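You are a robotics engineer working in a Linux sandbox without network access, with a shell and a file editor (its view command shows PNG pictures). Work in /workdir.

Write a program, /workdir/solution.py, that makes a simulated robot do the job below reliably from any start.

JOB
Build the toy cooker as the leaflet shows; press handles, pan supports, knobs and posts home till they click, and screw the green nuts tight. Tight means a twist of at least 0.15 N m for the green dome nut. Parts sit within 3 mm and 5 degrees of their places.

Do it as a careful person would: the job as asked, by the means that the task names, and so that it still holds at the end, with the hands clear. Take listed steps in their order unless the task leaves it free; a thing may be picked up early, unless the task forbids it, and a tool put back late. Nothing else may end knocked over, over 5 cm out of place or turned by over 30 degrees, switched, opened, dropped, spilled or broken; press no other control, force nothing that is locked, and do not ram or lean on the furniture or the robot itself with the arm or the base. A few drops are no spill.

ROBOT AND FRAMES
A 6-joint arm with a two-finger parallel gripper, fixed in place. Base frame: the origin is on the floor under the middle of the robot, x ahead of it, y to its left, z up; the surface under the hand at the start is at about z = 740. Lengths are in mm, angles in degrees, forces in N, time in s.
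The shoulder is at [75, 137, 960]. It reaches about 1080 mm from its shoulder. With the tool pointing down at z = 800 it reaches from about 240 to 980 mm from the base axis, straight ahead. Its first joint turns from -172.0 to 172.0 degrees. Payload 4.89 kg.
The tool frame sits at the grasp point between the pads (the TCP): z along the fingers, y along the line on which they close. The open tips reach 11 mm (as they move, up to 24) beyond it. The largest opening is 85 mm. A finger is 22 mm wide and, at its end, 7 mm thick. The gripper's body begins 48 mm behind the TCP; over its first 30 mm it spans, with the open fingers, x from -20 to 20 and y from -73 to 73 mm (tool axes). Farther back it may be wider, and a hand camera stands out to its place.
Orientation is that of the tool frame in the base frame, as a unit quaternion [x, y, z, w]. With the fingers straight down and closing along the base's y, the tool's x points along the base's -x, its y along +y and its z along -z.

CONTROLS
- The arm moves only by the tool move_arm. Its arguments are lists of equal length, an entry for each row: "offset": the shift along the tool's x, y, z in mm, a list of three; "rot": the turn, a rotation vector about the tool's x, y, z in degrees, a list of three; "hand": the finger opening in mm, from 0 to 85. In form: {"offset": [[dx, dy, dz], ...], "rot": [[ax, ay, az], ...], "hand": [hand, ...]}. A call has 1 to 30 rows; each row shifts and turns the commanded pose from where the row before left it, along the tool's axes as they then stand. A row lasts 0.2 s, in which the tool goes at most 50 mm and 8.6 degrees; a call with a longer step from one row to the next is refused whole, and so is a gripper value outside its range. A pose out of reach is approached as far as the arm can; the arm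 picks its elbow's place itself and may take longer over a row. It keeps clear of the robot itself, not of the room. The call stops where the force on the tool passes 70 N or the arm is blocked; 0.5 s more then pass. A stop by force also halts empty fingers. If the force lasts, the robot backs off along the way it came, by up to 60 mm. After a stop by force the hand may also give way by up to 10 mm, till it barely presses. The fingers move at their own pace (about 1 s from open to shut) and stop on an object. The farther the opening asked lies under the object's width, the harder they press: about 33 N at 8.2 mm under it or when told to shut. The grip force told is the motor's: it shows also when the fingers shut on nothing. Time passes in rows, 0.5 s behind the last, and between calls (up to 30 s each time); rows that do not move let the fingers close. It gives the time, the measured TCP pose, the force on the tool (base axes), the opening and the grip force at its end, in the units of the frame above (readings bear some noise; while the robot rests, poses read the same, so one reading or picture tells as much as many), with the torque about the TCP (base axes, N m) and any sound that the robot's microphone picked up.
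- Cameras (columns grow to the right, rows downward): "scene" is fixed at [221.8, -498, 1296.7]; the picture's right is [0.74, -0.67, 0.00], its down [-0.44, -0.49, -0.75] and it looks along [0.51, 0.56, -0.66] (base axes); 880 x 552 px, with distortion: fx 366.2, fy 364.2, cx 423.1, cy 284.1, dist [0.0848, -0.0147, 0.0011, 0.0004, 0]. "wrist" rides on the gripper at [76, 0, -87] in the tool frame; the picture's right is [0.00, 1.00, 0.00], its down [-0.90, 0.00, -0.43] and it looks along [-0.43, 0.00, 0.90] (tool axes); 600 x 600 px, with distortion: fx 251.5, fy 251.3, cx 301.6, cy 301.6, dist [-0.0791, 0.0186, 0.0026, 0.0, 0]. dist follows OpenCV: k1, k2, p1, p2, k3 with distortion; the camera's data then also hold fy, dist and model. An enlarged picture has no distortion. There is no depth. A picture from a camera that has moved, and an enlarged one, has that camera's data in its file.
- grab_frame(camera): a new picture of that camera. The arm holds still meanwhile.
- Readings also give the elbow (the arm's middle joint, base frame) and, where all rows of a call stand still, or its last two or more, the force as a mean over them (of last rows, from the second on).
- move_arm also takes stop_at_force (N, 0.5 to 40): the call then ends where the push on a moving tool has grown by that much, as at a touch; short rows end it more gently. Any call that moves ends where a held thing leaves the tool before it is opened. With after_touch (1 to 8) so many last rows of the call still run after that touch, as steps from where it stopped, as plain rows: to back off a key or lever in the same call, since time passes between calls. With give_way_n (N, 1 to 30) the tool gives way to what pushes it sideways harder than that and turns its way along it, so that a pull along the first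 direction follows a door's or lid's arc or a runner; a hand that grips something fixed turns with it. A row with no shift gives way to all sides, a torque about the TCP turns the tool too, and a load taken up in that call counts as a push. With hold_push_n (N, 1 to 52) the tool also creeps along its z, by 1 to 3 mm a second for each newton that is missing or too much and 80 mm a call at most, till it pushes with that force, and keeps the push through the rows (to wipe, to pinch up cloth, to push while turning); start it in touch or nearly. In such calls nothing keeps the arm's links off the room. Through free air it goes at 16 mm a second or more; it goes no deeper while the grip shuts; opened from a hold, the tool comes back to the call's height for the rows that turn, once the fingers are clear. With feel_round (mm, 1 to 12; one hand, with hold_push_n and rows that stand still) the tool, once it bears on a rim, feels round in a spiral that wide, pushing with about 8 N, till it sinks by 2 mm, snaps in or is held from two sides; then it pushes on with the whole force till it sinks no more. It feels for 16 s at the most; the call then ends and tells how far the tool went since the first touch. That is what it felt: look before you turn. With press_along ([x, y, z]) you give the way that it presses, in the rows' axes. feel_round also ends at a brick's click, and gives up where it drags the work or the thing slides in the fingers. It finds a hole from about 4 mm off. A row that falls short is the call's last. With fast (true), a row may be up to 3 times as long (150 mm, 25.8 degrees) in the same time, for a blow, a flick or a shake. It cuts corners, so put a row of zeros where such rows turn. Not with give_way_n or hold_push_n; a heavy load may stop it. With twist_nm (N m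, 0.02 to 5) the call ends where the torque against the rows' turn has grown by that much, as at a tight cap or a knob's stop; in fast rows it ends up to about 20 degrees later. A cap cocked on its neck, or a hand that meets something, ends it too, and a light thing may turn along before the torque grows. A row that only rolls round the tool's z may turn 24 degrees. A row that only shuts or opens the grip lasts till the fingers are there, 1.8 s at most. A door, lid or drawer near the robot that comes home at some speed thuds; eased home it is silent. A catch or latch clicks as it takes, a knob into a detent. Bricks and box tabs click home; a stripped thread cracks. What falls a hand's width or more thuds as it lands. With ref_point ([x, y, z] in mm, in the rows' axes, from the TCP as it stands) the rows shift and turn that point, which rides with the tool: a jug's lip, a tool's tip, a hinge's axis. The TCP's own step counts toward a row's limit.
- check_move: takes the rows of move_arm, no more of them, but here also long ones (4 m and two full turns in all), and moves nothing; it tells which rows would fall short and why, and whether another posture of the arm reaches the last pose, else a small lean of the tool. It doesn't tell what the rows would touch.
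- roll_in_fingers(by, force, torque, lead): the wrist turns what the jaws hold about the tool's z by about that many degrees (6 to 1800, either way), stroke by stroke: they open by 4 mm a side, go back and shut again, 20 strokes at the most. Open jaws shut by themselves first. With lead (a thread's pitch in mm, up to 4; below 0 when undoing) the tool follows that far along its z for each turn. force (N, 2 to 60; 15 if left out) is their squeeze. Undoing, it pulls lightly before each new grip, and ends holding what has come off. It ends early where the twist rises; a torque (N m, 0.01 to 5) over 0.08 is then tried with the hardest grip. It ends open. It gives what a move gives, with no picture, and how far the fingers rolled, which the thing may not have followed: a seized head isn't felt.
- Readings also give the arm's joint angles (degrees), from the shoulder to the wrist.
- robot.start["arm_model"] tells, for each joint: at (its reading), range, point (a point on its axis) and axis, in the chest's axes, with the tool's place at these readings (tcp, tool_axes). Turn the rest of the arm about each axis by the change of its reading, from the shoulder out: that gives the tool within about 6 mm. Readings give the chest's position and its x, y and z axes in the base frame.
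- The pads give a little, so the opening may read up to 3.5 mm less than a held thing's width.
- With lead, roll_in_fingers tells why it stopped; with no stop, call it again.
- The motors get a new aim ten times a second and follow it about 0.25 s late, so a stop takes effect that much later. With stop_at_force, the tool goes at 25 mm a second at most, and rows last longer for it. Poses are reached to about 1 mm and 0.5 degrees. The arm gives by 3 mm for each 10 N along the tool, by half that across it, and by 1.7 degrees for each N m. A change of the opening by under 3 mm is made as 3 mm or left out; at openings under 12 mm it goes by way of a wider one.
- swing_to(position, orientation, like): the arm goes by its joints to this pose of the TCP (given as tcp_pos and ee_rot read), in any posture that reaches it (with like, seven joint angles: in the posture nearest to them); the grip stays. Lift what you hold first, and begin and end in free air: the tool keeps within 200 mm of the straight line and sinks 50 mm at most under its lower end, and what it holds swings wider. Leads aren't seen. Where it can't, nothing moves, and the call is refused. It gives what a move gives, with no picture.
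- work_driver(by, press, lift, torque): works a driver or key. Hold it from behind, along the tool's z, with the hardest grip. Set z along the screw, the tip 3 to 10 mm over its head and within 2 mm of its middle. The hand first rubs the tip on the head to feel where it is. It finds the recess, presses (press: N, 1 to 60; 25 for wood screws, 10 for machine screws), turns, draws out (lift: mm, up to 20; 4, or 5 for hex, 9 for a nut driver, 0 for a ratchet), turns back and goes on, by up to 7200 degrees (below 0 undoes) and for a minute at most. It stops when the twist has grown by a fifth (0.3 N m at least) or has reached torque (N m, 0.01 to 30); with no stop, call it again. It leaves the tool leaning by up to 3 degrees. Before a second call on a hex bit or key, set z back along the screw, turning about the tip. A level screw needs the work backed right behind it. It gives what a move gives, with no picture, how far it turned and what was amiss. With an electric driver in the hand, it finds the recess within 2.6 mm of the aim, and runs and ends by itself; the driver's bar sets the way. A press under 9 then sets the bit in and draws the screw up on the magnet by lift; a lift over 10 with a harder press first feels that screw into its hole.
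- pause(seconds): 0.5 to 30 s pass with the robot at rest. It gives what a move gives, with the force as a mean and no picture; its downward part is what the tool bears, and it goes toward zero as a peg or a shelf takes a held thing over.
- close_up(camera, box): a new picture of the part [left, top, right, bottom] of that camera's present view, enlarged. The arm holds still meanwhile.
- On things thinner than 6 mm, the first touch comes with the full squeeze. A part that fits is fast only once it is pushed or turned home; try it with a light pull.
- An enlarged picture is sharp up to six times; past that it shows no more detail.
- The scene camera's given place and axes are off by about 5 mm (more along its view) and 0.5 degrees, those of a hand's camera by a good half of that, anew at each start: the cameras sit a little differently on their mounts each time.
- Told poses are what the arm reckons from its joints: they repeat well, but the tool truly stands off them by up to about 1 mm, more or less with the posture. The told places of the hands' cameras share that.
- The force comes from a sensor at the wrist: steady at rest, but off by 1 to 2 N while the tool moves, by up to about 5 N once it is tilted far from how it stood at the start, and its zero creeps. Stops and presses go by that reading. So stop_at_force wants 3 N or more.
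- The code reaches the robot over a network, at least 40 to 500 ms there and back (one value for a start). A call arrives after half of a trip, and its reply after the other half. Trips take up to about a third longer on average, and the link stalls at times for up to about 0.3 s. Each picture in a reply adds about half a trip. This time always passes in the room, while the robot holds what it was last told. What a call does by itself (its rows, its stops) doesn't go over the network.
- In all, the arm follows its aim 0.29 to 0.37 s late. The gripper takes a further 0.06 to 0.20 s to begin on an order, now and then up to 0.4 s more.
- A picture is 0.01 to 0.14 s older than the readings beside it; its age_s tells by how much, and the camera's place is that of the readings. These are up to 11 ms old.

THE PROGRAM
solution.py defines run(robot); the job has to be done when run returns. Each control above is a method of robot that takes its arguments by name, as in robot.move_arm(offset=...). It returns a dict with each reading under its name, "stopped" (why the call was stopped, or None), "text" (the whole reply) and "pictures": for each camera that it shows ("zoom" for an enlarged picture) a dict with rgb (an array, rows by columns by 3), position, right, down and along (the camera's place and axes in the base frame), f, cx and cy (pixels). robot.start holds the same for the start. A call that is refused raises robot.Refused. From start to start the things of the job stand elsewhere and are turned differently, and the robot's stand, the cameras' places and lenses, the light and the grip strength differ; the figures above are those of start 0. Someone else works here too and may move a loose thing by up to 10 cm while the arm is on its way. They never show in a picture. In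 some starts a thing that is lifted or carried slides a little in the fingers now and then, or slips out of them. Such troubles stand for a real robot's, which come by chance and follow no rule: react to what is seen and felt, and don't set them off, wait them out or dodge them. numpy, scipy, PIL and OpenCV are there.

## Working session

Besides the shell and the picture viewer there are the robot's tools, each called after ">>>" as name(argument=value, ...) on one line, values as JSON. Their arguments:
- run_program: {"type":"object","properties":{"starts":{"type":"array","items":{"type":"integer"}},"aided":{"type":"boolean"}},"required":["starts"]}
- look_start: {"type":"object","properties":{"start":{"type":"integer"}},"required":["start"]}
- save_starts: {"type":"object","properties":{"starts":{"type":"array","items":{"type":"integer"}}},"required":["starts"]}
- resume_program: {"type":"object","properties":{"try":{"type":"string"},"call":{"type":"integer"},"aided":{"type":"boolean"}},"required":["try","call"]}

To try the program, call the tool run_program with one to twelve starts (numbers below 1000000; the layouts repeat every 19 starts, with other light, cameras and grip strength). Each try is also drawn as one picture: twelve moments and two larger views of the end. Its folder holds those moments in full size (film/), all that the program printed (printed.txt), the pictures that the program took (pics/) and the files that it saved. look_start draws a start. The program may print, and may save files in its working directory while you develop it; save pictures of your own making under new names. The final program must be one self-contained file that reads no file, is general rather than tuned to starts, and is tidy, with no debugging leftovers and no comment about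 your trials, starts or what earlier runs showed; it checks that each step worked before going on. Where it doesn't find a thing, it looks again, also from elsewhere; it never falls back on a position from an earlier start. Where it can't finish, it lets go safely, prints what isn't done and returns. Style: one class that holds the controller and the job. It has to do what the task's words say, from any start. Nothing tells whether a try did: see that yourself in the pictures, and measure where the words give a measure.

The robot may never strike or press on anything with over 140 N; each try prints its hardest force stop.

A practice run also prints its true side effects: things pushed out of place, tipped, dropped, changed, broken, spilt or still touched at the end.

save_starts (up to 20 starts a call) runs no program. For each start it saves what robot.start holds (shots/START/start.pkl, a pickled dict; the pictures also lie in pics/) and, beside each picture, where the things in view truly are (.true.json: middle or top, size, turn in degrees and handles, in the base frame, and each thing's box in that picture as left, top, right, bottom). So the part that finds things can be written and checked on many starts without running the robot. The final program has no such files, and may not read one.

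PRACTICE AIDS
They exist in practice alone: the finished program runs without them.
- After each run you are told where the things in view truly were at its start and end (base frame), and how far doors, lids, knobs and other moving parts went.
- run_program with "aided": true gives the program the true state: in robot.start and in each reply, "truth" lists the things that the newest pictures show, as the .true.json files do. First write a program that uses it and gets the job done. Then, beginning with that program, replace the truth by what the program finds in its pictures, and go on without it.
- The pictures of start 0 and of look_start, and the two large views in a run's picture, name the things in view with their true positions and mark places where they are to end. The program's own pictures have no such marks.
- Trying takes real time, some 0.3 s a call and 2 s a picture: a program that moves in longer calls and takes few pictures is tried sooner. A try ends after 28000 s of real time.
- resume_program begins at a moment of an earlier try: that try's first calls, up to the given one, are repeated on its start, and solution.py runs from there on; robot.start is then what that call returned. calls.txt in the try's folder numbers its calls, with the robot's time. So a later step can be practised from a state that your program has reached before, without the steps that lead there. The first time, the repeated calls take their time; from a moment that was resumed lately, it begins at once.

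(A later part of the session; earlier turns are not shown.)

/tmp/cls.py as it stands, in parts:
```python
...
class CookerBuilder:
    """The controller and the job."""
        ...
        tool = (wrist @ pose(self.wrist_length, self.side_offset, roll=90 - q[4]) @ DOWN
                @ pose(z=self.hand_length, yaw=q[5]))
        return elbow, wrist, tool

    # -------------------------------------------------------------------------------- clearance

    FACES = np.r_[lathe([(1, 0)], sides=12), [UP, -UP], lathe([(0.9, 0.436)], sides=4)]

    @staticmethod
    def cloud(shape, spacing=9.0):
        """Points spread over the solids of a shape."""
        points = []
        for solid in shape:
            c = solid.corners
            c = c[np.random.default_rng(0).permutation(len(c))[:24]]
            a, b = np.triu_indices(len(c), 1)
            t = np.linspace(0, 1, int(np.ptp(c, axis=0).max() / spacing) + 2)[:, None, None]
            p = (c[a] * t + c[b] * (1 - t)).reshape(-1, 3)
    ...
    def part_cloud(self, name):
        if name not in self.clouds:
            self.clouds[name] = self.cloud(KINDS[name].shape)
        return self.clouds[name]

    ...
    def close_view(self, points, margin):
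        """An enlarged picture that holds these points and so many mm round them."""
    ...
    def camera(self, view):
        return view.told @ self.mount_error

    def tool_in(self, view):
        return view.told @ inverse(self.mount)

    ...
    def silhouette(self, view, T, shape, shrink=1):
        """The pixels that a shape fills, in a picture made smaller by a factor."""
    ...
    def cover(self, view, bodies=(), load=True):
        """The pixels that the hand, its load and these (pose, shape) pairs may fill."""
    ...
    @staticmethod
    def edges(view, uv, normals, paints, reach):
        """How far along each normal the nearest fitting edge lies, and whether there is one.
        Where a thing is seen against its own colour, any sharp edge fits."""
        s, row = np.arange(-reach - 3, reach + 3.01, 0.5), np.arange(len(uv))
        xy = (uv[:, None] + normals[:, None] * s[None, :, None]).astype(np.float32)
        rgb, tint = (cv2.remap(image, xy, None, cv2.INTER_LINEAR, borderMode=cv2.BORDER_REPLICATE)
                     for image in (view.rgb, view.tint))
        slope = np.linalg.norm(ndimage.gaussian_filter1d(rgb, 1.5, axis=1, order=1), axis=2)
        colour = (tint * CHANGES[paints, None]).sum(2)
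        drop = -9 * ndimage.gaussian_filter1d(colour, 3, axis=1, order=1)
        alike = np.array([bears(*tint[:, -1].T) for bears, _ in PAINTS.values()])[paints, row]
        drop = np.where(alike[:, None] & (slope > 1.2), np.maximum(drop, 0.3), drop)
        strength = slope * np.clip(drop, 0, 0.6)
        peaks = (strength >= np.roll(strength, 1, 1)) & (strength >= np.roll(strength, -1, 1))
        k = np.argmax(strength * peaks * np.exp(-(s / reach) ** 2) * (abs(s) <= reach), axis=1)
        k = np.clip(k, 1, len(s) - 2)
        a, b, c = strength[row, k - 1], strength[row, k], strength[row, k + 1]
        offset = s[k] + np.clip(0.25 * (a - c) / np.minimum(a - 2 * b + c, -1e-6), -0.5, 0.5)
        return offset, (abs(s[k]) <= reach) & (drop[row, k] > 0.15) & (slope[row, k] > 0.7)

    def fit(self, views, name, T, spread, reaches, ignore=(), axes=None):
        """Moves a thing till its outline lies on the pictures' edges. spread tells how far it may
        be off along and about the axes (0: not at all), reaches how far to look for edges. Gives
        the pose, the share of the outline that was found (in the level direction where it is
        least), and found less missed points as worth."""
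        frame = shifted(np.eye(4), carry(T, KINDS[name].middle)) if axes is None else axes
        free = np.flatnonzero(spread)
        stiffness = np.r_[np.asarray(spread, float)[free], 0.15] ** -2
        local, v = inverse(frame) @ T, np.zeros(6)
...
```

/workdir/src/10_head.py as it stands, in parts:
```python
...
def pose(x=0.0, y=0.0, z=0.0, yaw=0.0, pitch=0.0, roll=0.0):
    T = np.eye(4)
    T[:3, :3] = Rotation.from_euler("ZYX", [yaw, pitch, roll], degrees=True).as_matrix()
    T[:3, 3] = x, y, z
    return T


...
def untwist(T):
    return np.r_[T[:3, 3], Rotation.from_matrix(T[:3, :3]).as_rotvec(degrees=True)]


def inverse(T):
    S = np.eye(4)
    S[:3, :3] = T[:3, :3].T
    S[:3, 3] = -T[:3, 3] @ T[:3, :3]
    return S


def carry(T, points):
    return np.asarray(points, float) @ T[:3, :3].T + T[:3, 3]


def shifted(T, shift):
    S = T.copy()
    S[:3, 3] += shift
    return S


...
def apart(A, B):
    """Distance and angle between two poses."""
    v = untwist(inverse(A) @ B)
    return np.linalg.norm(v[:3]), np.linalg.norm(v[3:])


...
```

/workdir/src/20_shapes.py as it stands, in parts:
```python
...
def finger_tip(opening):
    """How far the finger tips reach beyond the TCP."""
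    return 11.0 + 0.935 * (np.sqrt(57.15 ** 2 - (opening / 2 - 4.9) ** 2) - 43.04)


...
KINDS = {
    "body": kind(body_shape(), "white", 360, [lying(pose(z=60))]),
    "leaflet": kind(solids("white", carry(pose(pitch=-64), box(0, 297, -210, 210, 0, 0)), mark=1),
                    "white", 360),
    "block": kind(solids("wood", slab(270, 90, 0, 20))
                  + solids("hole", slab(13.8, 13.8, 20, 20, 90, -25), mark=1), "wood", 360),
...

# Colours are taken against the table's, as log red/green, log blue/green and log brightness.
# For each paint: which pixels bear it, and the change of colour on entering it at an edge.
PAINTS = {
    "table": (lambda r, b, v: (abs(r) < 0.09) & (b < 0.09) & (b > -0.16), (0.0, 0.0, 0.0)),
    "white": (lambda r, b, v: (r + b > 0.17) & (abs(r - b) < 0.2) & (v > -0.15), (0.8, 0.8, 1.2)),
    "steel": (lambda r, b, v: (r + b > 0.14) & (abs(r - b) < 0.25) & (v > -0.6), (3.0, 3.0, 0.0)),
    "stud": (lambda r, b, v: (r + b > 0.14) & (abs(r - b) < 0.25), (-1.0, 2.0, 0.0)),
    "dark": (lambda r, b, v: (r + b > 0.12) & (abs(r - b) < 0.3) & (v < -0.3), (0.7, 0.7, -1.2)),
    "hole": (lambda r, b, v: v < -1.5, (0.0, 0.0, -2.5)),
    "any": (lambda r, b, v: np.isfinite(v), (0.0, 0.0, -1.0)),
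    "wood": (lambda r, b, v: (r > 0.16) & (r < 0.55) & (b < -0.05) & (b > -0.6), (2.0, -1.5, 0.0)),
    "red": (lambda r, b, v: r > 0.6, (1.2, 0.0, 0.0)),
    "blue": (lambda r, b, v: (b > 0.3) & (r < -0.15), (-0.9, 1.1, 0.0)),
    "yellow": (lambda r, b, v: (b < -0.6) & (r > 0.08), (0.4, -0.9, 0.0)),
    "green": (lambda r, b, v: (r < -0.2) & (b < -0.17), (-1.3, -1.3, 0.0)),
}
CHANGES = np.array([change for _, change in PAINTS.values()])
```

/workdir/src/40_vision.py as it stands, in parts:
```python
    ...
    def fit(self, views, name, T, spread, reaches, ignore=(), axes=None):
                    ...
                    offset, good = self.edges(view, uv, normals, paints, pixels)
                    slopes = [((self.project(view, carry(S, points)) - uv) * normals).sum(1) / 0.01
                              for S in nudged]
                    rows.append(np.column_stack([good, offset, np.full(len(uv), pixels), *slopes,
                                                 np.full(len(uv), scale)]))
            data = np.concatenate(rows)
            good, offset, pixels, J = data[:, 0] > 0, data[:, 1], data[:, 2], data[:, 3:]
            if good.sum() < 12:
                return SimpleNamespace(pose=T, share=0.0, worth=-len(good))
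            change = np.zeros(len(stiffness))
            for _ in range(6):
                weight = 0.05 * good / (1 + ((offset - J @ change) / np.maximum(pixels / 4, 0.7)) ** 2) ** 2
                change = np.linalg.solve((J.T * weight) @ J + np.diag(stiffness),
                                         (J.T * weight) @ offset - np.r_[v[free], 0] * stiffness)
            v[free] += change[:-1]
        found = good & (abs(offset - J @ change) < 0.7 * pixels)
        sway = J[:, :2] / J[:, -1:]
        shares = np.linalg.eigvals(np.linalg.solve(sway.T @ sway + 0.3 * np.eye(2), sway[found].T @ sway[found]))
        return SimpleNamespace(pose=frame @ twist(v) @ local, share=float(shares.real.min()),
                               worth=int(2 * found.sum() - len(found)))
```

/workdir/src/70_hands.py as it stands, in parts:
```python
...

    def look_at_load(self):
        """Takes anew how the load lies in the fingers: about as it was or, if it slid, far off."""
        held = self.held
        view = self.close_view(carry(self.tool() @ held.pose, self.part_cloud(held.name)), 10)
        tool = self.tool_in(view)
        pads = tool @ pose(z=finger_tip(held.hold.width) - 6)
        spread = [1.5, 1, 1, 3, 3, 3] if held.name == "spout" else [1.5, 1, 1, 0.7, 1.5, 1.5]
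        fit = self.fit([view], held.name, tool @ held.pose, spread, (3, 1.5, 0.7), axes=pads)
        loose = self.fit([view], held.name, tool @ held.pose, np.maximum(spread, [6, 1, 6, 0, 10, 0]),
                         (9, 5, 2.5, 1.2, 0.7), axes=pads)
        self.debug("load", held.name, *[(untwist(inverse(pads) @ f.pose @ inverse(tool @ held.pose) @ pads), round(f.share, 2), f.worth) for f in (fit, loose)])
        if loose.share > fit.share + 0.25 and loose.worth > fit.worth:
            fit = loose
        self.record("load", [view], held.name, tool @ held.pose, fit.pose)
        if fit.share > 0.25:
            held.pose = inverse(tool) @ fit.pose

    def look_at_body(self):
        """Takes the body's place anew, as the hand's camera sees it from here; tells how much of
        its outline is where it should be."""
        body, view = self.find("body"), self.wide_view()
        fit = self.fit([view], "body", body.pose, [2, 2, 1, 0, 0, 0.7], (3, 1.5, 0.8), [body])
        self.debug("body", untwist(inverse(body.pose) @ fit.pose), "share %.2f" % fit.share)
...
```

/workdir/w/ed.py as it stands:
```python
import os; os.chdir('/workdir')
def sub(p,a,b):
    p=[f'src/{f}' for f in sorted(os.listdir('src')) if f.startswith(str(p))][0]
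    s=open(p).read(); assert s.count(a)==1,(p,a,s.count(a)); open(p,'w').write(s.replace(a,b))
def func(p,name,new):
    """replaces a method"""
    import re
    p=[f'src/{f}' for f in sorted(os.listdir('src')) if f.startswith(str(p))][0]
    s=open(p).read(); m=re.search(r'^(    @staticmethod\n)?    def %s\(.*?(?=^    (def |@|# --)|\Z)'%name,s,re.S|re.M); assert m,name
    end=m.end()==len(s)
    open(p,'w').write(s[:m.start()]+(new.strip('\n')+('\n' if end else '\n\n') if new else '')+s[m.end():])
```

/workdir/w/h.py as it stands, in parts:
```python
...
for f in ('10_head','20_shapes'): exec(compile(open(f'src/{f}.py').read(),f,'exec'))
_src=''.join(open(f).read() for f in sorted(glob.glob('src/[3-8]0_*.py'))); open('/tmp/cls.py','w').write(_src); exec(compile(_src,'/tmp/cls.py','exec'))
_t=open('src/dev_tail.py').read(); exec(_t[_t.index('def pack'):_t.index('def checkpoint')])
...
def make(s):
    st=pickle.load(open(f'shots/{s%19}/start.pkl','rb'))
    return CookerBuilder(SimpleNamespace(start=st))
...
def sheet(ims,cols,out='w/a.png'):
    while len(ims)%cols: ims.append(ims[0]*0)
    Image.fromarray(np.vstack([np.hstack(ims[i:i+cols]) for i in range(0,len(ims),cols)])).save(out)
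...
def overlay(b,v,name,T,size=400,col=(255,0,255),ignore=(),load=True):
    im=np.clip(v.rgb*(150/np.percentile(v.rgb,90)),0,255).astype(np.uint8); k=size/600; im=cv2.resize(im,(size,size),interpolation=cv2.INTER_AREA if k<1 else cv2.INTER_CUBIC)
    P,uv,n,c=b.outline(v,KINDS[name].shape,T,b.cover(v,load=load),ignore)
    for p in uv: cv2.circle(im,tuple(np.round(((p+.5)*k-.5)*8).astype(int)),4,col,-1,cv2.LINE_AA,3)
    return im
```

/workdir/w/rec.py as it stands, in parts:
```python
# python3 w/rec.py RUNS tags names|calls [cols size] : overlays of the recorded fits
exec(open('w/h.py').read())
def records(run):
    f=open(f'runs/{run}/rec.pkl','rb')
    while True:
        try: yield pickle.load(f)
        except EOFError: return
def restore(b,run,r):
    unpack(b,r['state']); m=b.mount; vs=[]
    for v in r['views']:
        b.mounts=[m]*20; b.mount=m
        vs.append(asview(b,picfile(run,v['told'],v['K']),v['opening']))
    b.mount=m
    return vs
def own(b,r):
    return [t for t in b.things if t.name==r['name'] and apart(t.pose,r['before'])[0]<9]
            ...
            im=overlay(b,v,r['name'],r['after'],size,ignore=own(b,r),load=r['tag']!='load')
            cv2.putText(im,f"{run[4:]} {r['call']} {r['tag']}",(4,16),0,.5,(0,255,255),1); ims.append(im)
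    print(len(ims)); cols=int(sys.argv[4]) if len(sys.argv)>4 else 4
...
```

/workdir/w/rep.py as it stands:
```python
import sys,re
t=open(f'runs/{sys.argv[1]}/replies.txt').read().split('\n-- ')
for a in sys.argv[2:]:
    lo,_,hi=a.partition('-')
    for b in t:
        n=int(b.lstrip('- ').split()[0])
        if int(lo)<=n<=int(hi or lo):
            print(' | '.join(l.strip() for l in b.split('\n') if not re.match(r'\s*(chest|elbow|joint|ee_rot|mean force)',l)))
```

View /workdir/w/a.png

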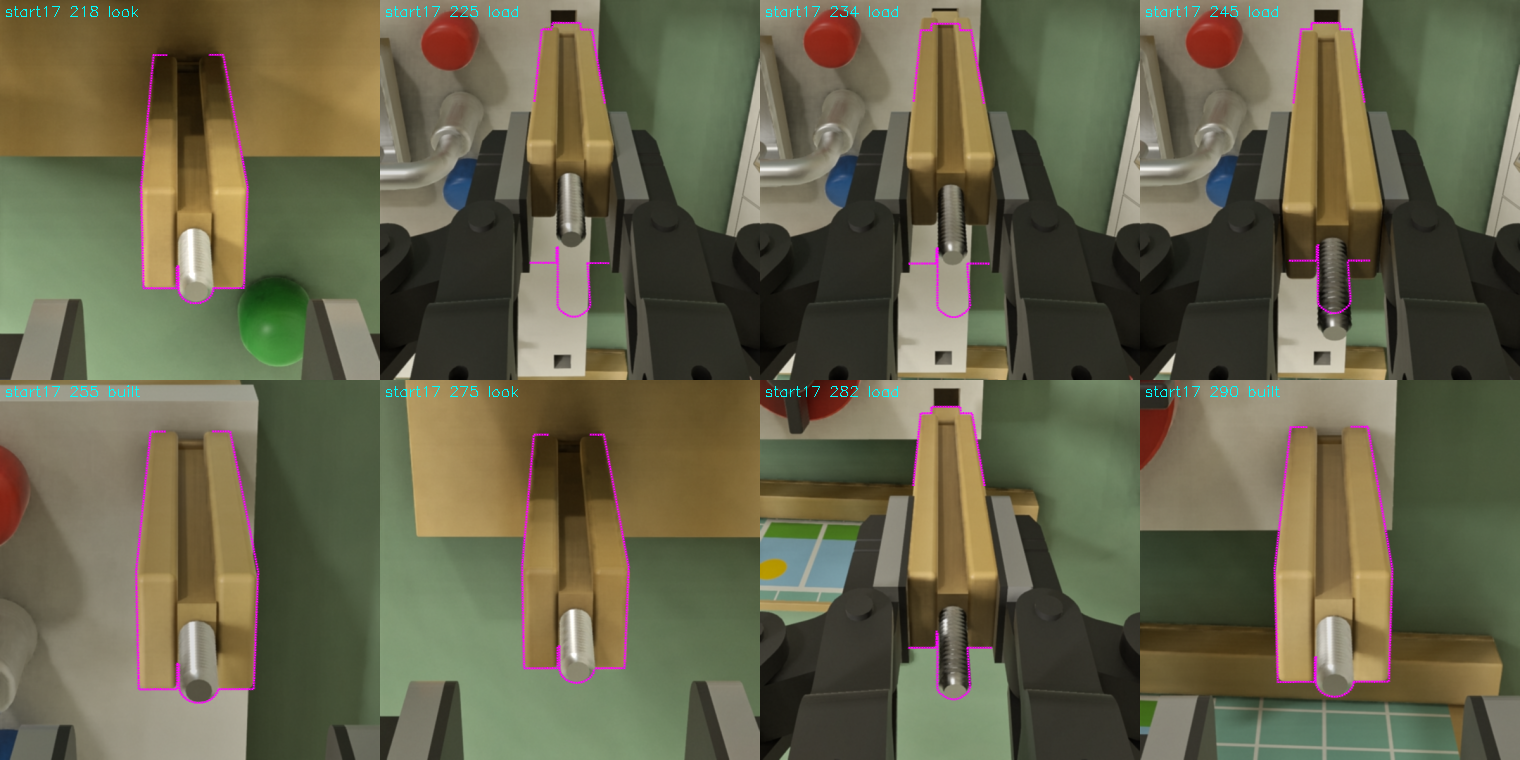

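```bash
cd /workdir; cat > w/pick.py <<'E'
# python3 w/pick.py size cols run:call ... : overlays of recorded fits
__name__='x'; exec(open('w/rec.py').read())
b=make(0); ims=[]; size=int(sys.argv[1])
for a in sys.argv[3:]:
    run,call=a.split(':')
    for r in records(run):
        if str(r['call']) in call.split(','):
          for v in restore(b,run,r):
            im=overlay(b,v,r['name'],r['after'],size,ignore=own(b,r),load=r['tag']!='load')
            cv2.putText(im,f"{run[4:]} {r['call']} {r['tag']}",(4,16),0,.5,(0,255,255),1); ims.append(im)
sheet(ims,int(sys.argv[2]))
E
python3 w/pick.py 380 4 016_start0:145 016_start1:44,326 016_start8:58,139,374 016_start2:45 016_start4:44; python3 w/rep.py 016_start0 146-147; sed -n '78,100p' runs/016_start0/log.txt | cut -c1-200; grep -E "mount|locate body" runs/016_start8/log.txt | head -5 | cut -c1-200
```

```text
146 move_arm {'offset': [0.5, -0.1, 0.0], 'rot': 2, 'hand': 44.0} | time: 308.9 | tcp_pos: [675.4, -479.0, 821.3] | wrist_force: [-0.4, 0.3, -0.2] | wrist_torque: [-0.04, -0.07, 0.02] | grip_width: 44.9 | gripper_force: 0.0
147 move_arm {'offset': [0.0, 0.0, 55.0], 'rot': 4, 'hand': 44.0, 'stop_at_force': 8} | time: 312.1 | tcp_pos: [675.1, -478.9, 774.9] | wrist_force: [-0.5, 0.7, 1.5] | wrist_torque: [-0.15, -0.04, -0.01] | grip_width: 44.4 | gripper_force: 0.0 | stopped in row 3: the force on the tool changed by as much as was asked; the commanded pose now lies on the row's line, as far along as the tool got
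[145 308] look support [0.31 0.42 0.   0.   0.   0.24] share 0.71
[147 312] stopped short [ 0.16  0.43  7.84  0.25 -0.03 -0.11]
[148 314] SETBACK the support is in the fingers' way
[162 338] locate body [0.65, 0.24] [([677.4, -76.5], -169.8, 0.65, 954), ([677.4, -76.6], 10.2, 0.34, -656), ([677.4, -76.6], -169.8, 0.65, 987)]
[162 338] locate leaflet [0.88, 0.37] [([915.8, -69.0], 1.0, 0.78, 299), ([915.6, -69.0], 1.0, 0.76, 293)]
[162 338] locate block [0.72, 0.24] [([602.1, -310.0], -8.2, 0.99, 570), ([602.3, -310.1], 171.7, 0.79, -49), ([602.1, -309.9], -8.3, 0.99, 523)]
[162 338] shows rail 0.96 23247
[162 338] shows support 0.53 1102
[162 338] shows knob 0.87 1397
[162 338] shows knob 0.87 928
[162 338] shows nut 0.87 839
[162 338] shows nut 0.9 1204
[162 338] seek support [(0.74, [774.0, -543.0, 741.0]), (0.68, [726.0, -469.0, 741.0]), (0.5, [675.0, -479.0, 741.0])]
[170 362] examine support [(0.97, 1063, 1.0), (0.96, 1054, 1.0), (0.87, 883, -1.0), (0.95, 1045, 1.0), (0.97, 1061, 1.0), (0.97, 1060, 1.0)]
[170 362] found support [ 771.67 -544.21  740.55] rest 0 tilt 0.2 z 0.1 share 0.83 None False
[170 362] seek support [(0.68, [726.0, -469.0, 741.0]), (0.5, [675.0, -479.0, 741.0])]
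[178 380] examine support [(0.93, 1024, 1.0), (0.93, 1022, 1.0), (0.93, 1023, 1.0), (0.83, 740, -0.99), (0.93, 1023, 1.0), (0.92, 1018, 1.0)]
[178 380] found support [ 725.44 -468.12  740.55] rest 0 tilt 0.4 z -1.0 share 0.9 None False
[180 386] look support [ 0.42 -0.08  0.    0.    0.   -0.05] share 0.71
[184 394] grip support lean 0 skew 0 off [0.84 0.   0.43] width 29.5 force 29.8 [-0.4, 1.2, 0.7]
[187 401] load support (array([-1.13,  0.77,  0.25,  0.01,  0.08, -0.18]), 0.56, 78) (array([-1.82,  0.76,  1.18,  0.03,  0.1 , -0.17]), 0.57, 83)
[188 401] body [ 0.22 -0.55 -0.09  0.    0.    0.11] share 0.98
[190 405] above off [ 0.11 -0.03 12.35  0.16 -0.1  -0.16] F [0.1, 0.6, 0.0] M [-0.1, 0.0, 0.03] w 29.5 clicks 2 
[12 21] locate body [0.82, 0.49] [([772.7, -158.3], -8.3, 0.7, 640), ([772.6, -158.3], 171.7, 0.31, -554)]
[24 50] mount [   2.34   -0.71    0.43   -0.03   -0.01    0.1   772.84 -155.58  800.86   -8.33] rms px 0.14
[24 50] mount [   2.33   -0.7     0.43   -0.03   -0.02    0.11  772.83 -155.58  800.85   -8.33] rms px 0.14
[24 50] locate body [0.82, 0.48] [([772.4, -156.4], -8.4, 0.87, 928), ([772.3, -156.5], 171.6, 0.36, -385)]
[72 163] locate body [0.77, 0.28] [([772.4, -156.6], -8.4, 0.76, 604), ([772.3, -156.6], -8.4, 0.71, 568), ([772.3, -156.6], 171.6, 0.38, -373)]
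```

View /workdir/w/a.png

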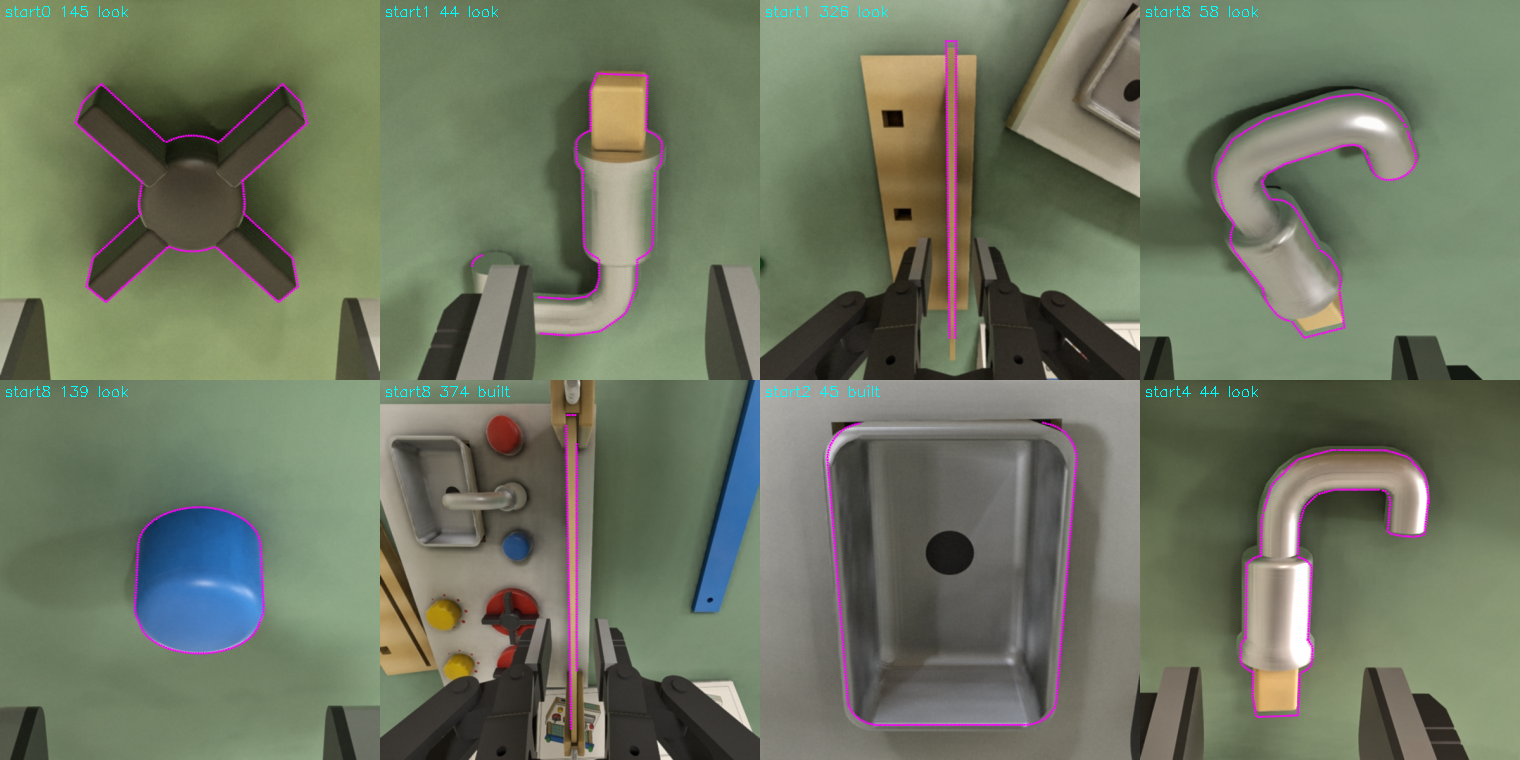

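```bash
cd /workdir; grep -E "locate block|look post|look panel|found panel" runs/016_start1/log.txt | cut -c1-220; cat > w/t_tint.py <<'E'
__name__='x'; exec(open('w/rec.py').read())
import collections
b=make(0); R=collections.defaultdict(list)
for run in sys.argv[1:]:
    for r in records(run):
        if r['tag'] not in('look','load','built'): continue
        v,=restore(b,run,r); cov=b.cover(v,load=False)
        sh=[s for s in KINDS[r['name']].shape if not s.mark]
        for p in {s.paint for s in sh}:
            m=b.silhouette(v,r['after'],[s for s in sh if s.paint==p])
            o=[s for s in sh if s.paint!=p]
            if o: m&=1-b.silhouette(v,r['after'],o)
            k=int(v.K[0,0]/250)*2+1
            e=cv2.erode(m,np.ones((k,k),np.uint8)); rim=(e>0)&~(cv2.erode(e,np.ones((k,k),np.uint8))>0)&~cov
            if rim.sum()>20: R[p].append(v.tint[rim][::7])
for p,x in R.items():
    x=np.concatenate(x); print(p,*np.percentile(x,[10,50,90],axis=0).T)
E
python3 w/t_tint.py 016_start{0,1,2,4,8,17}
```

```text
[12 26] locate block [0.65, 0.23] [([743.7, -224.8], 175.6, 0.63, -158), ([745.2, -225.3], -4.4, 0.59, 569)]
[24 56] locate block [0.65, 0.22] [([744.8, -223.6], 175.5, 0.63, -153), ([744.9, -223.6], -4.5, 0.82, 452)]
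[58 143] locate block [0.63, 0.21] [([744.3, -224.0], -4.5, 0.53, 420), ([746.8, -223.8], 175.3, 0.58, -115), ([746.8, -224.3], -4.5, 0.68, 411)]
[285 670] look post [ 0.31 -2.08  0.    0.    0.    0.29] share 0.87
[309 726] look post [-0.06 -2.21  0.    0.    0.    0.38] share 0.64
[326 766] look panel [ 0.   -0.18  0.    0.    0.    0.  ] share 0.00
[340 796] locate block [0.68, 0.24] [([744.7, -224.2], -4.7, 0.64, 173), ([747.0, -224.4], 175.2, 0.54, 111), ([747.0, -224.4], -4.7, 0.62, 165)]
[349 825] found panel [ 748.34 -200.09  743.84] rest 0 tilt 1.0 z 3.1 share 0.83 None False
[352 837] look panel [-0.2  -0.21 -0.    0.    0.   -0.  ] share 0.97
steel [0.08 0.16 0.19] [0.02 0.11 0.17] [-0.31  0.08  0.36]
wood [0.25 0.31 0.35] [-0.31 -0.21 -0.08] [-0.74 -0.04  0.25]
red [0.62 1.04 1.17] [-0.07 -0.01  0.08] [-0.67 -0.4  -0.1 ]
blue [-0.5  -0.27 -0.01] [0.39 0.55 0.63] [-0.72 -0.32 -0.02]
dark [0.01 0.17 0.64] [-0.01  0.11  0.17] [-1.22 -0.82 -0.51]
yellow [0.28 0.32 0.35] [-2.03 -1.19 -0.56] [-0.61 -0.3  -0.03]
stud [0.14 0.16 0.19] [0.05 0.1  0.16] [-0.83  0.07  0.36]
green [-0.74 -0.49 -0.1 ] [-0.56 -0.38 -0.05] [-1.03 -0.42 -0.08]
```

```bash
cd /workdir; cat > w/bench.py <<'E'
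# python3 w/bench.py [patch.py] : shares at the right place and with the thing put 25 mm off
__name__='x'; exec(open('w/rec.py').read()); __name__='__main__'
import collections,multiprocessing as mp
cv2.setNumThreads(1)
for p in sys.argv[1:]: exec(open(p).read())
RUNS=[r[5:] for r in sorted(glob.glob('runs/016_*'))]
def job(run):
    b=make(0); out=[]
    for r in records(run):
        if r['tag'] not in('look','load','built','body'): continue
        v,=restore(b,run,r); ig=own(b,r); n=r['name']; T=r['after']
        ax=b.tool_in(v)@pose(z=15) if r['tag']=='load' else None
        f=b.fit([v],n,T,[1.5,1.5,1,1,1,1.5],(3,1.5,.8),ig,axes=ax)
        w=b.fit([v],n,shifted(T,b.camera(v)[:3,:3]@[9,-11,0]),[1.5,1.5,1,1,1,1.5],(3,1.5,.8),ig,axes=ax)
        out.append((r['tag'],n.split()[-1],f.share,w.share,apart(f.pose,T)[0]))
    return out
R=collections.defaultdict(list)
for o in mp.Pool(6).map(job,RUNS):
    for t,n,*x in o: R[n,t].append(x)
for n in sorted({k[0] for k in R}):
    print(f'{n:8}',*[f"{t} {np.min(x[:,0]):.2f}/{np.median(x[:,0]):.2f} w{np.max(x[:,1]):.2f} d{np.median(x[:,2]):.1f} |" for t in('look','load','built','body') if (n,t) in R for x in [np.array(R[n,t])]])
E
nproc; time python3 w/bench.py
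cat > w/p1.py <<'E'
REF={"table":((0,0,0),(1,1,0)),"white":((.17,.13,.3),(2,2,1.2)),"steel":((.18,.14,0),(4.2,4.2,0)),"stud":((.17,.13,0),(4.2,4.2,0)),"dark":((.17,.13,-1.1),(1.2,1.2,1.0)),
"hole":((0,0,-4),(0,0,2.5)),"any":((0,0,-4),(0,0,1)),"wood":((.32,-.25,0),(2.5,2.5,0)),"red":((1.2,0,0),(1.2,.6,0)),"blue":((-.45,.62,0),(1.4,1.4,0)),"yellow":((.33,-2,0),(1,1,0)),"green":((-.7,-.55,0),(1.8,1.8,0))}
RF=np.array([REF[k] for k in PAINTS])
import inspect,textwrap
s=textwrap.dedent(open('/tmp/cls.py').read().split('    @staticmethod\n    def edges')[1].split('    def fit(')[0].join(['    def edges','']))
s=s.replace('colour = (tint * CHANGES[paints, None]).sum(2)','colour = -np.linalg.norm((tint-RF[paints,None,0])*RF[paints,None,1],axis=2)')
exec(s); CookerBuilder.edges=staticmethod(edges)
E
python3 w/bench.py w/p1.py
```

```text
2
body     body 0.62/0.97 w0.23 d0.1 |
handle   look 0.99/1.00 w0.10 d0.1 | load 0.59/0.95 w0.22 d0.2 | built 0.82/0.97 w0.13 d0.0 |
knob     look 0.97/1.00 w0.09 d0.1 | load 0.84/0.92 w0.38 d0.2 | built 0.87/0.93 w0.29 d0.1 |
nut      look 0.88/0.97 w0.15 d0.1 | load 0.60/0.76 w0.35 d0.1 | built 0.97/1.00 w0.18 d0.1 |
panel    look 0.00/0.97 w0.00 d0.0 | load 0.88/0.92 w0.15 d0.1 | built 0.00/0.63 w0.06 d0.1 |
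post     look 0.61/0.71 w0.31 d0.8 | load 0.12/0.54 w0.47 d0.1 | built 0.69/0.96 w0.32 d0.2 |
rail     look 0.91/0.93 w0.00 d0.1 | load 0.45/0.50 w0.00 d0.2 | built 0.95/0.98 w0.03 d0.2 |
ring     look 0.98/0.99 w0.15 d0.1 | load 0.94/0.96 w0.13 d0.1 | built 0.84/0.93 w0.18 d0.1 |
sink     look 0.52/0.61 w0.11 d0.2 | load 0.37/0.76 w0.44 d0.1 | built 0.83/0.90 w0.69 d0.2 |
spout    look 0.45/0.58 w0.24 d0.4 | load 0.48/0.71 w0.52 d0.1 | built 0.56/0.72 w0.47 d0.4 |
support  look 0.69/0.89 w0.09 d0.3 | load 0.54/0.59 w0.13 d0.3 | built 0.27/0.56 w0.09 d0.2 |
body     body 0.41/0.91 w0.23 d0.1 |
handle   look 0.99/1.00 w0.12 d0.1 | load 0.59/0.94 w0.22 d0.2 | built 0.77/0.91 w0.12 d0.0 |
knob     look 0.97/1.00 w0.14 d0.1 | load 0.85/0.94 w0.33 d0.2 | built 0.87/0.93 w0.27 d0.1 |
nut      look 0.87/0.97 w0.12 d0.1 | load 0.61/0.74 w0.36 d0.1 | built 0.97/1.00 w0.14 d0.1 |
panel    look 0.00/0.97 w0.00 d0.0 | load 0.88/0.92 w0.16 d0.1 | built 0.00/0.64 w0.05 d0.1 |
post     look 0.84/0.92 w0.35 d0.8 | load 0.14/0.92 w0.47 d0.1 | built 0.94/0.96 w0.35 d0.2 |
rail     look 0.91/0.93 w0.00 d0.1 | load 0.46/0.52 w0.00 d0.1 | built 0.95/0.98 w0.03 d0.2 |
ring     look 0.98/0.99 w0.15 d0.1 | load 0.94/0.96 w0.14 d0.1 | built 0.84/0.93 w0.19 d0.1 |
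sink     look 0.54/0.61 w0.11 d0.4 | load 0.36/0.79 w0.48 d0.1 | built 0.80/0.91 w0.69 d0.2 |
spout    look 0.34/0.58 w0.24 d0.5 | load 0.43/0.69 w0.52 d0.1 | built 0.58/0.72 w0.46 d0.5 |
support  look 0.52/0.67 w0.10 d0.3 | load 0.64/0.96 w0.15 d0.1 | built 0.91/0.94 w0.06 d0.1 |
real	0m25.307s
user	0m48.172s
sys	0m1.229s
```

```bash
cd /workdir; python3 - <<'E'
exec(open('/workdir/w/ed.py').read())
s=open('src/20_shapes.py').read()
a=s.index("# Colours are taken against")
s=s[:a]+'''# Colours are taken against the table's, as log red/green, log blue/green and log brightness.
# For each paint: which pixels bear it, and the changes of colour on entering it at an edge.
PAINTS = {
    "table": (lambda r, b, v: (abs(r) < 0.09) & (b < 0.09) & (b > -0.16), [(0, 0, 0)]),
    "white": (lambda r, b, v: (r + b > 0.17) & (abs(r - b) < 0.2) & (v > -0.15), [(0.8, 0.8, 1.2)]),
    "steel": (lambda r, b, v: (r + b > 0.14) & (abs(r - b) < 0.25) & (v > -0.6),
              [(3, 3, 0), (-1, 2, 0)]),
    "stud": (lambda r, b, v: (r + b > 0.14) & (abs(r - b) < 0.25), [(3, 3, 0), (-1, 2, 0)]),
    "dark": (lambda r, b, v: (r + b > 0.12) & (abs(r - b) < 0.3) & (v < -0.3),
             [(0.7, 0.7, -1.2), (-1.2, 0, -0.2)]),
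    "hole": (lambda r, b, v: v < -1.5, [(0, 0, -2.5)]),
    "any": (lambda r, b, v: np.isfinite(v), [(0, 0, -1)]),
    "wood": (lambda r, b, v: (r > 0.16) & (r < 0.55) & (b < -0.05) & (b > -0.6), [(2, -1.5, 0)]),
    "red": (lambda r, b, v: r > 0.6, [(1.2, 0, 0)]),
    "blue": (lambda r, b, v: (b > 0.3) & (r < -0.15), [(-0.9, 1.1, 0)]),
    "yellow": (lambda r, b, v: (b < -0.6) & (r > 0.08), [(0.4, -0.9, 0)]),
    "green": (lambda r, b, v: (r < -0.2) & (b < -0.17), [(-1.3, -1.3, 0)]),
}
CHANGES = np.array([(changes[0], changes[-1]) for _, changes in PAINTS.values()])
'''
open('src/20_shapes.py','w').write(s)
sub(40,'''        colour = (tint * CHANGES[paints, None]).sum(2)
        drop = -9 * ndimage.gaussian_filter1d(colour, 3, axis=1, order=1)
''','''        colour = np.einsum("psc,pkc->psk", tint, CHANGES[paints])
        drop = -9 * ndimage.gaussian_filter1d(colour, 3, axis=1, order=1).min(2)
''')
E
python3 w/bench.py | grep -E "body|post|spout|support|sink"; python3 w/pick.py 380 4 016_start1:34,33,35 016_start0:33,34,35 016_start2:36,37,38 016_start4:321,33 016_start8:46,47,48 2>&1 | tail -1; grep -h -E "load (sink|rail)" runs/016_*/log.txt | cut -c1-200
```

```text
body     body 0.62/0.97 w0.23 d0.1 |
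post     look 0.85/0.92 w0.35 d0.8 | load 0.14/0.91 w0.47 d0.1 | built 0.87/0.96 w0.32 d0.2 |
sink     look 0.52/0.61 w0.10 d0.2 | load 0.37/0.76 w0.47 d0.1 | built 0.80/0.91 w0.69 d0.1 |
spout    look 0.45/0.59 w0.24 d0.4 | load 0.53/0.71 w0.46 d0.1 | built 0.58/0.72 w0.46 d0.4 |
support  look 0.69/0.89 w0.10 d0.3 | load 0.87/0.98 w0.15 d0.1 | built 0.89/0.93 w0.09 d0.1 |
[34 80] load sink (array([ 0.36,  0.58,  0.02, -0.04, -0.13, -0.15]), 0.83, 254) (array([ 0.46,  1.35,  2.87,  0.33, -3.36,  0.7 ]), 0.61, 159)
[327 665] load rail (array([ 0.26,  0.54,  0.24, -0.  , -0.25,  0.06]), 0.41, 189) (array([-1.89,  0.51,  1.2 ,  0.  ,  0.09,  0.07]), 0.53, 178)
[33 90] load sink (array([ 0.3 ,  0.04,  0.31, -0.  ,  0.19,  0.23]), 0.75, 274) (array([ 0.71, -0.04,  3.62, -0.1 , -4.88,  1.43]), 0.58, 157)
[378 902] load rail (array([ 0.02, -0.11,  0.19, -0.  , -0.05,  0.21]), 0.47, 191) (array([ 0.66, -0.13,  1.1 , -0.  ,  0.39,  0.22]), 0.6, 193)
[33 76] load sink (array([-0.73, -0.63, -0.38, -0.11, -0.84,  0.83]), 0.52, 44) (array([-0.59,  1.51, -3.35, -0.2 ,  1.92,  1.01]), 0.56, 147)
[318 640] load rail (array([ 0.45, -0.09,  0.13,  0.01,  0.13,  0.1 ]), 0.56, 201) (array([ 0.53, -0.05,  0.83, -0.  ,  0.45,  0.07]), 0.57, 203)
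[33 76] load sink (array([-0.84, -0.04, -0.32, -0.03, -0.22, -1.15]), 0.59, 103) (array([-0.88,  0.36, -1.55, -0.11, -0.68, -1.34]), 0.63, 129)
[306 589] load rail (array([-0.04, -0.42,  0.18,  0.  , -0.1 ,  0.36]), 0.5, 194) (array([ 0.7 , -0.36,  1.15, -0.  ,  0.4 ,  0.32]), 0.53, 190)
[33 83] load sink (array([-0.93,  0.27,  1.26,  0.09,  1.71, -0.52]), 0.83, 246) (array([-1.61,  0.95, -0.94, -0.04,  6.  ,  0.38]), 0.59, 165)
[308 666] load rail (array([ 0.05, -0.03,  0.08,  0.  , -0.13, -0.07]), 0.89, 32) (array([-0.16, -0.04,  0.42, -0.  , -0.14, -0.05]), 0.9, 34)
[321 696] load rail (array([-0.  , -0.32,  0.15,  0.01, -0.07,  0.08]), 0.52, 197) (array([ 1.05, -0.27,  0.85,  0.  ,  0.25,  0.05]), 0.56, 196)
[33 81] load sink (array([ 0.53, -0.12,  0.08, -0.26,  0.09,  0.41]), 0.36, 118) (array([ 0.6 , -0.12,  0.03, -0.26,  0.05,  0.43]), 0.36, 114)
[46 110] load sink (array([-0.03,  0.13,  0.53,  0.11,  0.75,  0.02]), 0.8, 263) (array([ 0.31,  0.03,  2.55,  0.08, -2.5 , -0.03]), 0.68, 186)
[383 843] load rail (array([ 0.36, -0.  ,  0.14, -0.01, -0.04, -0.02]), 0.57, 192) (array([ 0.46, -0.04,  0.77, -0.  ,  0.23,  0.01]), 0.58, 194)
```

View /workdir/w/a.png

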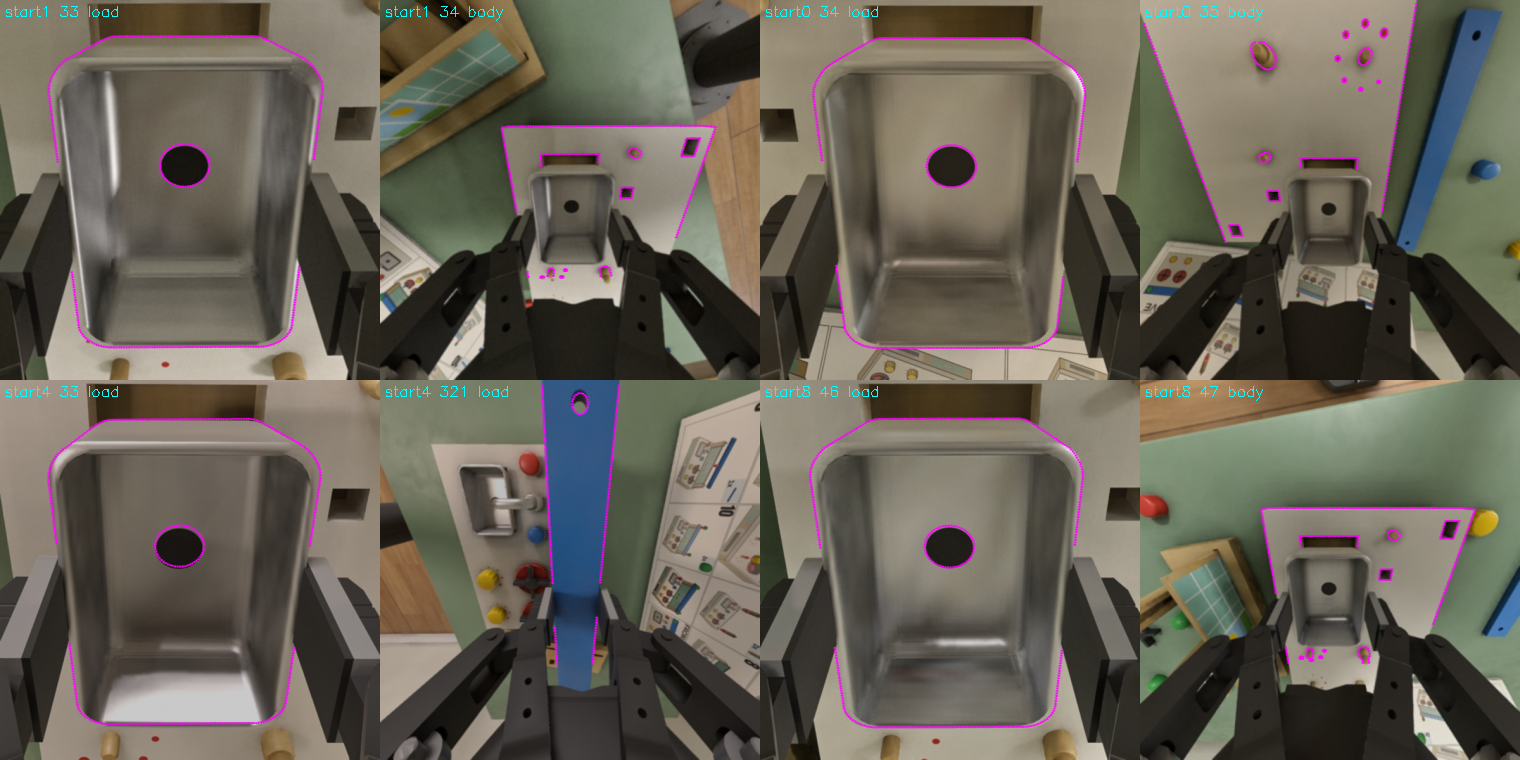

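```bash
cd /workdir; python3 - <<'E'
exec(open('/workdir/w/ed.py').read())
sub(40,'''SimpleNamespace(pose=T, share=0.0, worth=-len(good))''','''SimpleNamespace(pose=T, share=0.0, worth=-len(good), points=len(good))''')
sub(40,'''                               worth=int(2 * found.sum() - len(found)))''','''                               worth=int(2 * found.sum() - len(found)), points=len(found))''')
func(70,'look_at_load','''
    def look_at_load(self):
        """Takes anew how the load lies in the fingers: about as it was or, if it clearly fits
        better so, slid or swung between the pads."""
        held = self.held
        view = self.close_view(carry(self.tool() @ held.pose, self.part_cloud(held.name)), 14)
        tool = self.tool_in(view)
        T = tool @ held.pose
        pads = tool @ pose(z=finger_tip(held.hold.width) - 6, pitch=np.degrees(np.arctan2(-tool[2, 0], -tool[2, 2])))
        sway = [3, 3, 3] if held.name == "spout" else [0.7, 1.5, 1.5]
        fit = self.fit([view], held.name, T, [1.5, 1, 1.5, *sway], (3, 1.5, 0.7), axes=pads)
        slid = max((self.fit([view], held.name, pads @ pose(z=z, pitch=pitch) @ inverse(pads) @ T,
                             [3, 1, 4, sway[0], 5, sway[2]], (5, 2.5, 1.2, 0.7), axes=pads)
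                    for z, pitch in ((0, 0), (5, 0), (10, 0), (15, 0), (-5, 0), (3, 12), (3, -12))),
                   key=lambda fit: fit.worth)
        self.debug("load", held.name, *[(untwist(inverse(pads) @ f.pose @ inverse(T) @ pads).round(1), round(f.share, 2), f.worth, f.points) for f in (fit, slid)])
        if slid.worth > fit.worth + 0.25 * fit.points:
            fit = slid
        self.record("load", [view], held.name, T, fit.pose)
        if fit.share > 0.25:
            held.pose = inverse(tool) @ fit.pose
''')
E
cat > w/t_load.py <<'E'
__name__='x'; exec(open('w/rec.py').read()); __name__='__main__'
import re,multiprocessing as mp
cv2.setNumThreads(1)
def job(run):
    b=make(0); out=[]; log=open(f'runs/{run}/log.txt').read().split('\n')
    for r in records(run):
        if r['tag']!='load': continue
        v,=restore(b,run,r); b.close_view=lambda *a:v; msg=[]; b.debug=lambda *a: msg.append(a); res=[]; b.record=lambda *a: res.append(a[-1])
        t0=time.time(); b.look_at_load(); dt=time.time()-t0
        i=next(i for i,l in enumerate(log) if l.startswith(f"[{r['call']} ") and ' load ' in l)
        nx=next((l for l in log[i+1:] if re.search('pressed off|laid|SETBACK',l)),'')
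        z=float(nx.split('off [')[1].split(']')[0].split()[2]) if 'pressed' in nx else np.nan
        if r['name']=='nut': z-=5.2
        a,c=msg[0][2:]; ax=b.tool_in(v)
        assert abs((ax@pose(pitch=np.degrees(np.arctan2(-ax[2,0],-ax[2,2]))))[2,2]+1)<.01
        out.append((r['name'],run[4:],r['call'],z+res[0][2,3]-r['after'][2,3],z,a,c,dt))
    return out
R=sum(mp.Pool(2).map(job,sys.argv[1:]),[])
for n,run,call,z,z0,a,c,dt in sorted(R,key=lambda x:x[:3]):
    sw=c[2]>a[2]+.25*a[3]
    if sw or abs(z+.4)>1.7 or a[1]<.45 or c[2]>a[2]+.12*a[3]: print(n,run,call,'err z %.1f (was %.1f)'%(z,z0),*a,'|',*c,'SWITCH'*sw)
print(len(R),'cpu',np.mean([x[-1] for x in R]))
E
python3 w/t_load.py 016_start{0,1,2,4,8,17}
```

```text
knob start0 240 err z -2.8 (was -2.8) [ 1.2  0.8 -0.  -0.1 -0.5 -0.1] 0.92 180 190 | [ 1.3  0.8 -0.3 -0.1  1.  -0. ] 0.93 181 189 
nut start1 428 err z 0.9 (was 1.0) [-0.6  0.1  0.2 -0.  -0.3  0. ] 0.68 98 180 | [ 0.8  0.3 -1.1  0.  -9.4 -0. ] 0.79 134 178 
nut start17 363 err z 1.4 (was 1.6) [-0.2  0.3  0.7  0.2 -0.2  0. ] 0.79 137 181 | [ 0.3  0.3 -0.   0.2 -4.3  0.1] 0.81 141 181 
nut start2 325 err z 1.3 (was 0.9) [-0.2 -0.2 -0.  -0.   0.3  0. ] 0.67 103 191 | [ 0.5 -0.1 -0.3  0.  -7.2 -0. ] 0.9 163 189 SWITCH
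nut start2 353 err z nan (was nan) [ 0.9 -0.1  3.4  0.  -0.6 -0. ] 0.69 100 180 | [-1.5 -0.1  7.  -0.   2.3 -0.1] 0.74 124 188 
nut start4 384 err z 2.0 (was 1.0) [ 0.3  0.1  0.2 -0.   0.5 -0. ] 0.64 85 175 | [ 1.3 -0.  -0.7 -0.1 -7.9 -0. ] 0.85 149 175 SWITCH
post start17 225 err z nan (was nan) [ 0.8  0.4  0.3 -0.2  0.6  0.2] 0.19 19 165 | [ 1.6  0.4 12.3 -0.4 -3.6  0.2] 0.94 132 142 SWITCH
post start17 234 err z nan (was nan) [ 0.9  0.3  0.1 -0.   0.2 -0. ] 0.12 3 165 | [ 1.2  0.3 12.2  0.1  2.2  0.1] 0.83 126 160 SWITCH
post start17 245 err z -4.6 (was -5.8) [ 0.4  0.3 -0.9  0.   1.2 -0.2] 0.48 107 169 | [ 0.5  0.3 -3.3  0.   1.9 -0.1] 0.9 144 166 
rail start0 327 err z -0.6 (was -0.4) [ 0.3  0.5  0.4  0.  -0.2  0.1] 0.41 190 212 | [0.6 0.5 1.  0.  0.  0.1] 0.5 193 213 
red handle start1 127 err z -2.8 (was -2.7) [-0.4 -0.   0.5 -0.   0.6  0. ] 0.95 147 153 | [-1.3 -0.   1.6 -0.1  2.3  0.1] 0.98 153 155 
sink start17 33 err z 0.9 (was -2.2) [-0.7 -0.5 -0.3 -0.1 -1.   1. ] 0.41 23 375 | [-0.6  1.5 -3.4 -0.2  1.9  1. ] 0.57 155 377 SWITCH
sink start2 33 err z 2.9 (was -3.0) [-0.8 -0.  -0.4 -0.  -0.2 -1.2] 0.58 87 375 | [-0.4  1.2 -6.1 -0.1  5.   1.7] 0.73 264 376 SWITCH
sink start8 33 err z nan (was nan) [ 0.5 -0.1  0.2 -0.3  0.1  0.3] 0.3 118 364 | [ 0.2  0.   0.3 -0.3  0.2  0.1] 0.32 124 364 
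spout start2 54 err z -0.6 (was -0.6) [ 0.3 -0.4  0.4 -0.9  0.8  0.2] 0.62 88 224 | [-0.7  0.1  0.8  0.3  1.4 -0.8] 0.8 134 210 
spout start4 65 err z -0.9 (was -0.9) [-0.4  0.3 -1.1 -0.5 -1.   0.6] 0.69 112 202 | [-0.1  0.3 -1.8 -0.4  2.3  1.3] 0.78 143 197 
109 cpu 0.4268942316737744
```

```bash
cd /workdir; python3 w/pick.py 500 3 016_start2:325,353 016_start4:384 016_start8:394 016_start1:428; grep -E "nut|rolled" runs/016_start2/log.txt | cut -c1-220 | tail -22
```

```text
[24 46] nut [0.85, 0.84] [([782.0, -386.0], 0, 1.69), ([762.0, -456.0], 0, 1.61)]
[316 605] ===== 14 nut
[318 610] look nut [ 3.03 -1.07  0.    0.    0.    1.18] share 0.96
[322 618] grip nut lean 0 skew 0 off [-0.26  0.    0.54] width 26.0 force 37.6 [0.8, 0.8, 1.6]
[325 627] load nut (array([-0.15, -0.16, -0.03,  0.08,  0.33,  0.02]), 0.71, 114) (array([-1.96, -0.23,  3.01, -0.  ,  3.91,  0.08]), 0.81, 145)
[335 708] rolled {'stopped': None, 'tcp_pos': [668.8, 152.5, 928.5], 'grip_width': 38.8} [':', '1050.0', 'strokes:', '7']
[339 784] rolled {'stopped': None, 'tcp_pos': [669.6, 153.0, 929.0], 'grip_width': 38.4} [':', '1050.0', 'strokes:', '7']
[342 806] rolled {'stopped': 'the twist at the wrist rose to the torque asked for', 'tcp_pos': [669.5, 153.1, 930.7], 'grip_width': 38.4} [':', '78.0', 'strokes:', '3', 'stop']
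[344 808] sits nut [ 0.68 -1.08  1.37] share 1.00
[344 808] ===== 15 nut
[346 814] look nut [ 2.43 -0.29  0.    0.    0.    1.07] share 0.93
[350 822] grip nut lean 0 skew 0 off [ 0.38 -0.    0.34] width 25.2 force 34.7 [1.0, 1.1, 1.3]
[353 829] load nut (array([ 2.01, -0.14,  0.72,  0.01, -0.21, -0.  ]), 0.37, -13) (array([ 0.58, -0.19,  4.04,  0.08, -4.51, -0.04]), 0.73, 110)
[366 852] SETBACK the nut did not go into its seat
[368 854] load nut (array([-0.68,  0.04,  0.32,  0.15, -0.  , -0.03]), 0.75, 94) (array([-2.16,  0.03,  2.05,  0.16,  3.61,  0.04]), 0.76, 99)
[381 938] rolled {'stopped': None, 'tcp_pos': [667.8, -112.8, 928.1], 'grip_width': 38.4} [':', '1040.0', 'strokes:', '7']
[383 1010] rolled {'stopped': None, 'tcp_pos': [668.4, -112.6, 926.6], 'grip_width': 38.8} [':', '1040.0', 'strokes:', '7']
[385 1032] rolled {'stopped': 'the twist at the wrist rose to the torque asked for', 'tcp_pos': [668.2, -112.3, 930.3], 'grip_width': 39.3} [':', '96.0', 'strokes:', '3', 'stop']
[387 1034] sits nut [ 1.06 -1.65  2.  ] share 1.00
```

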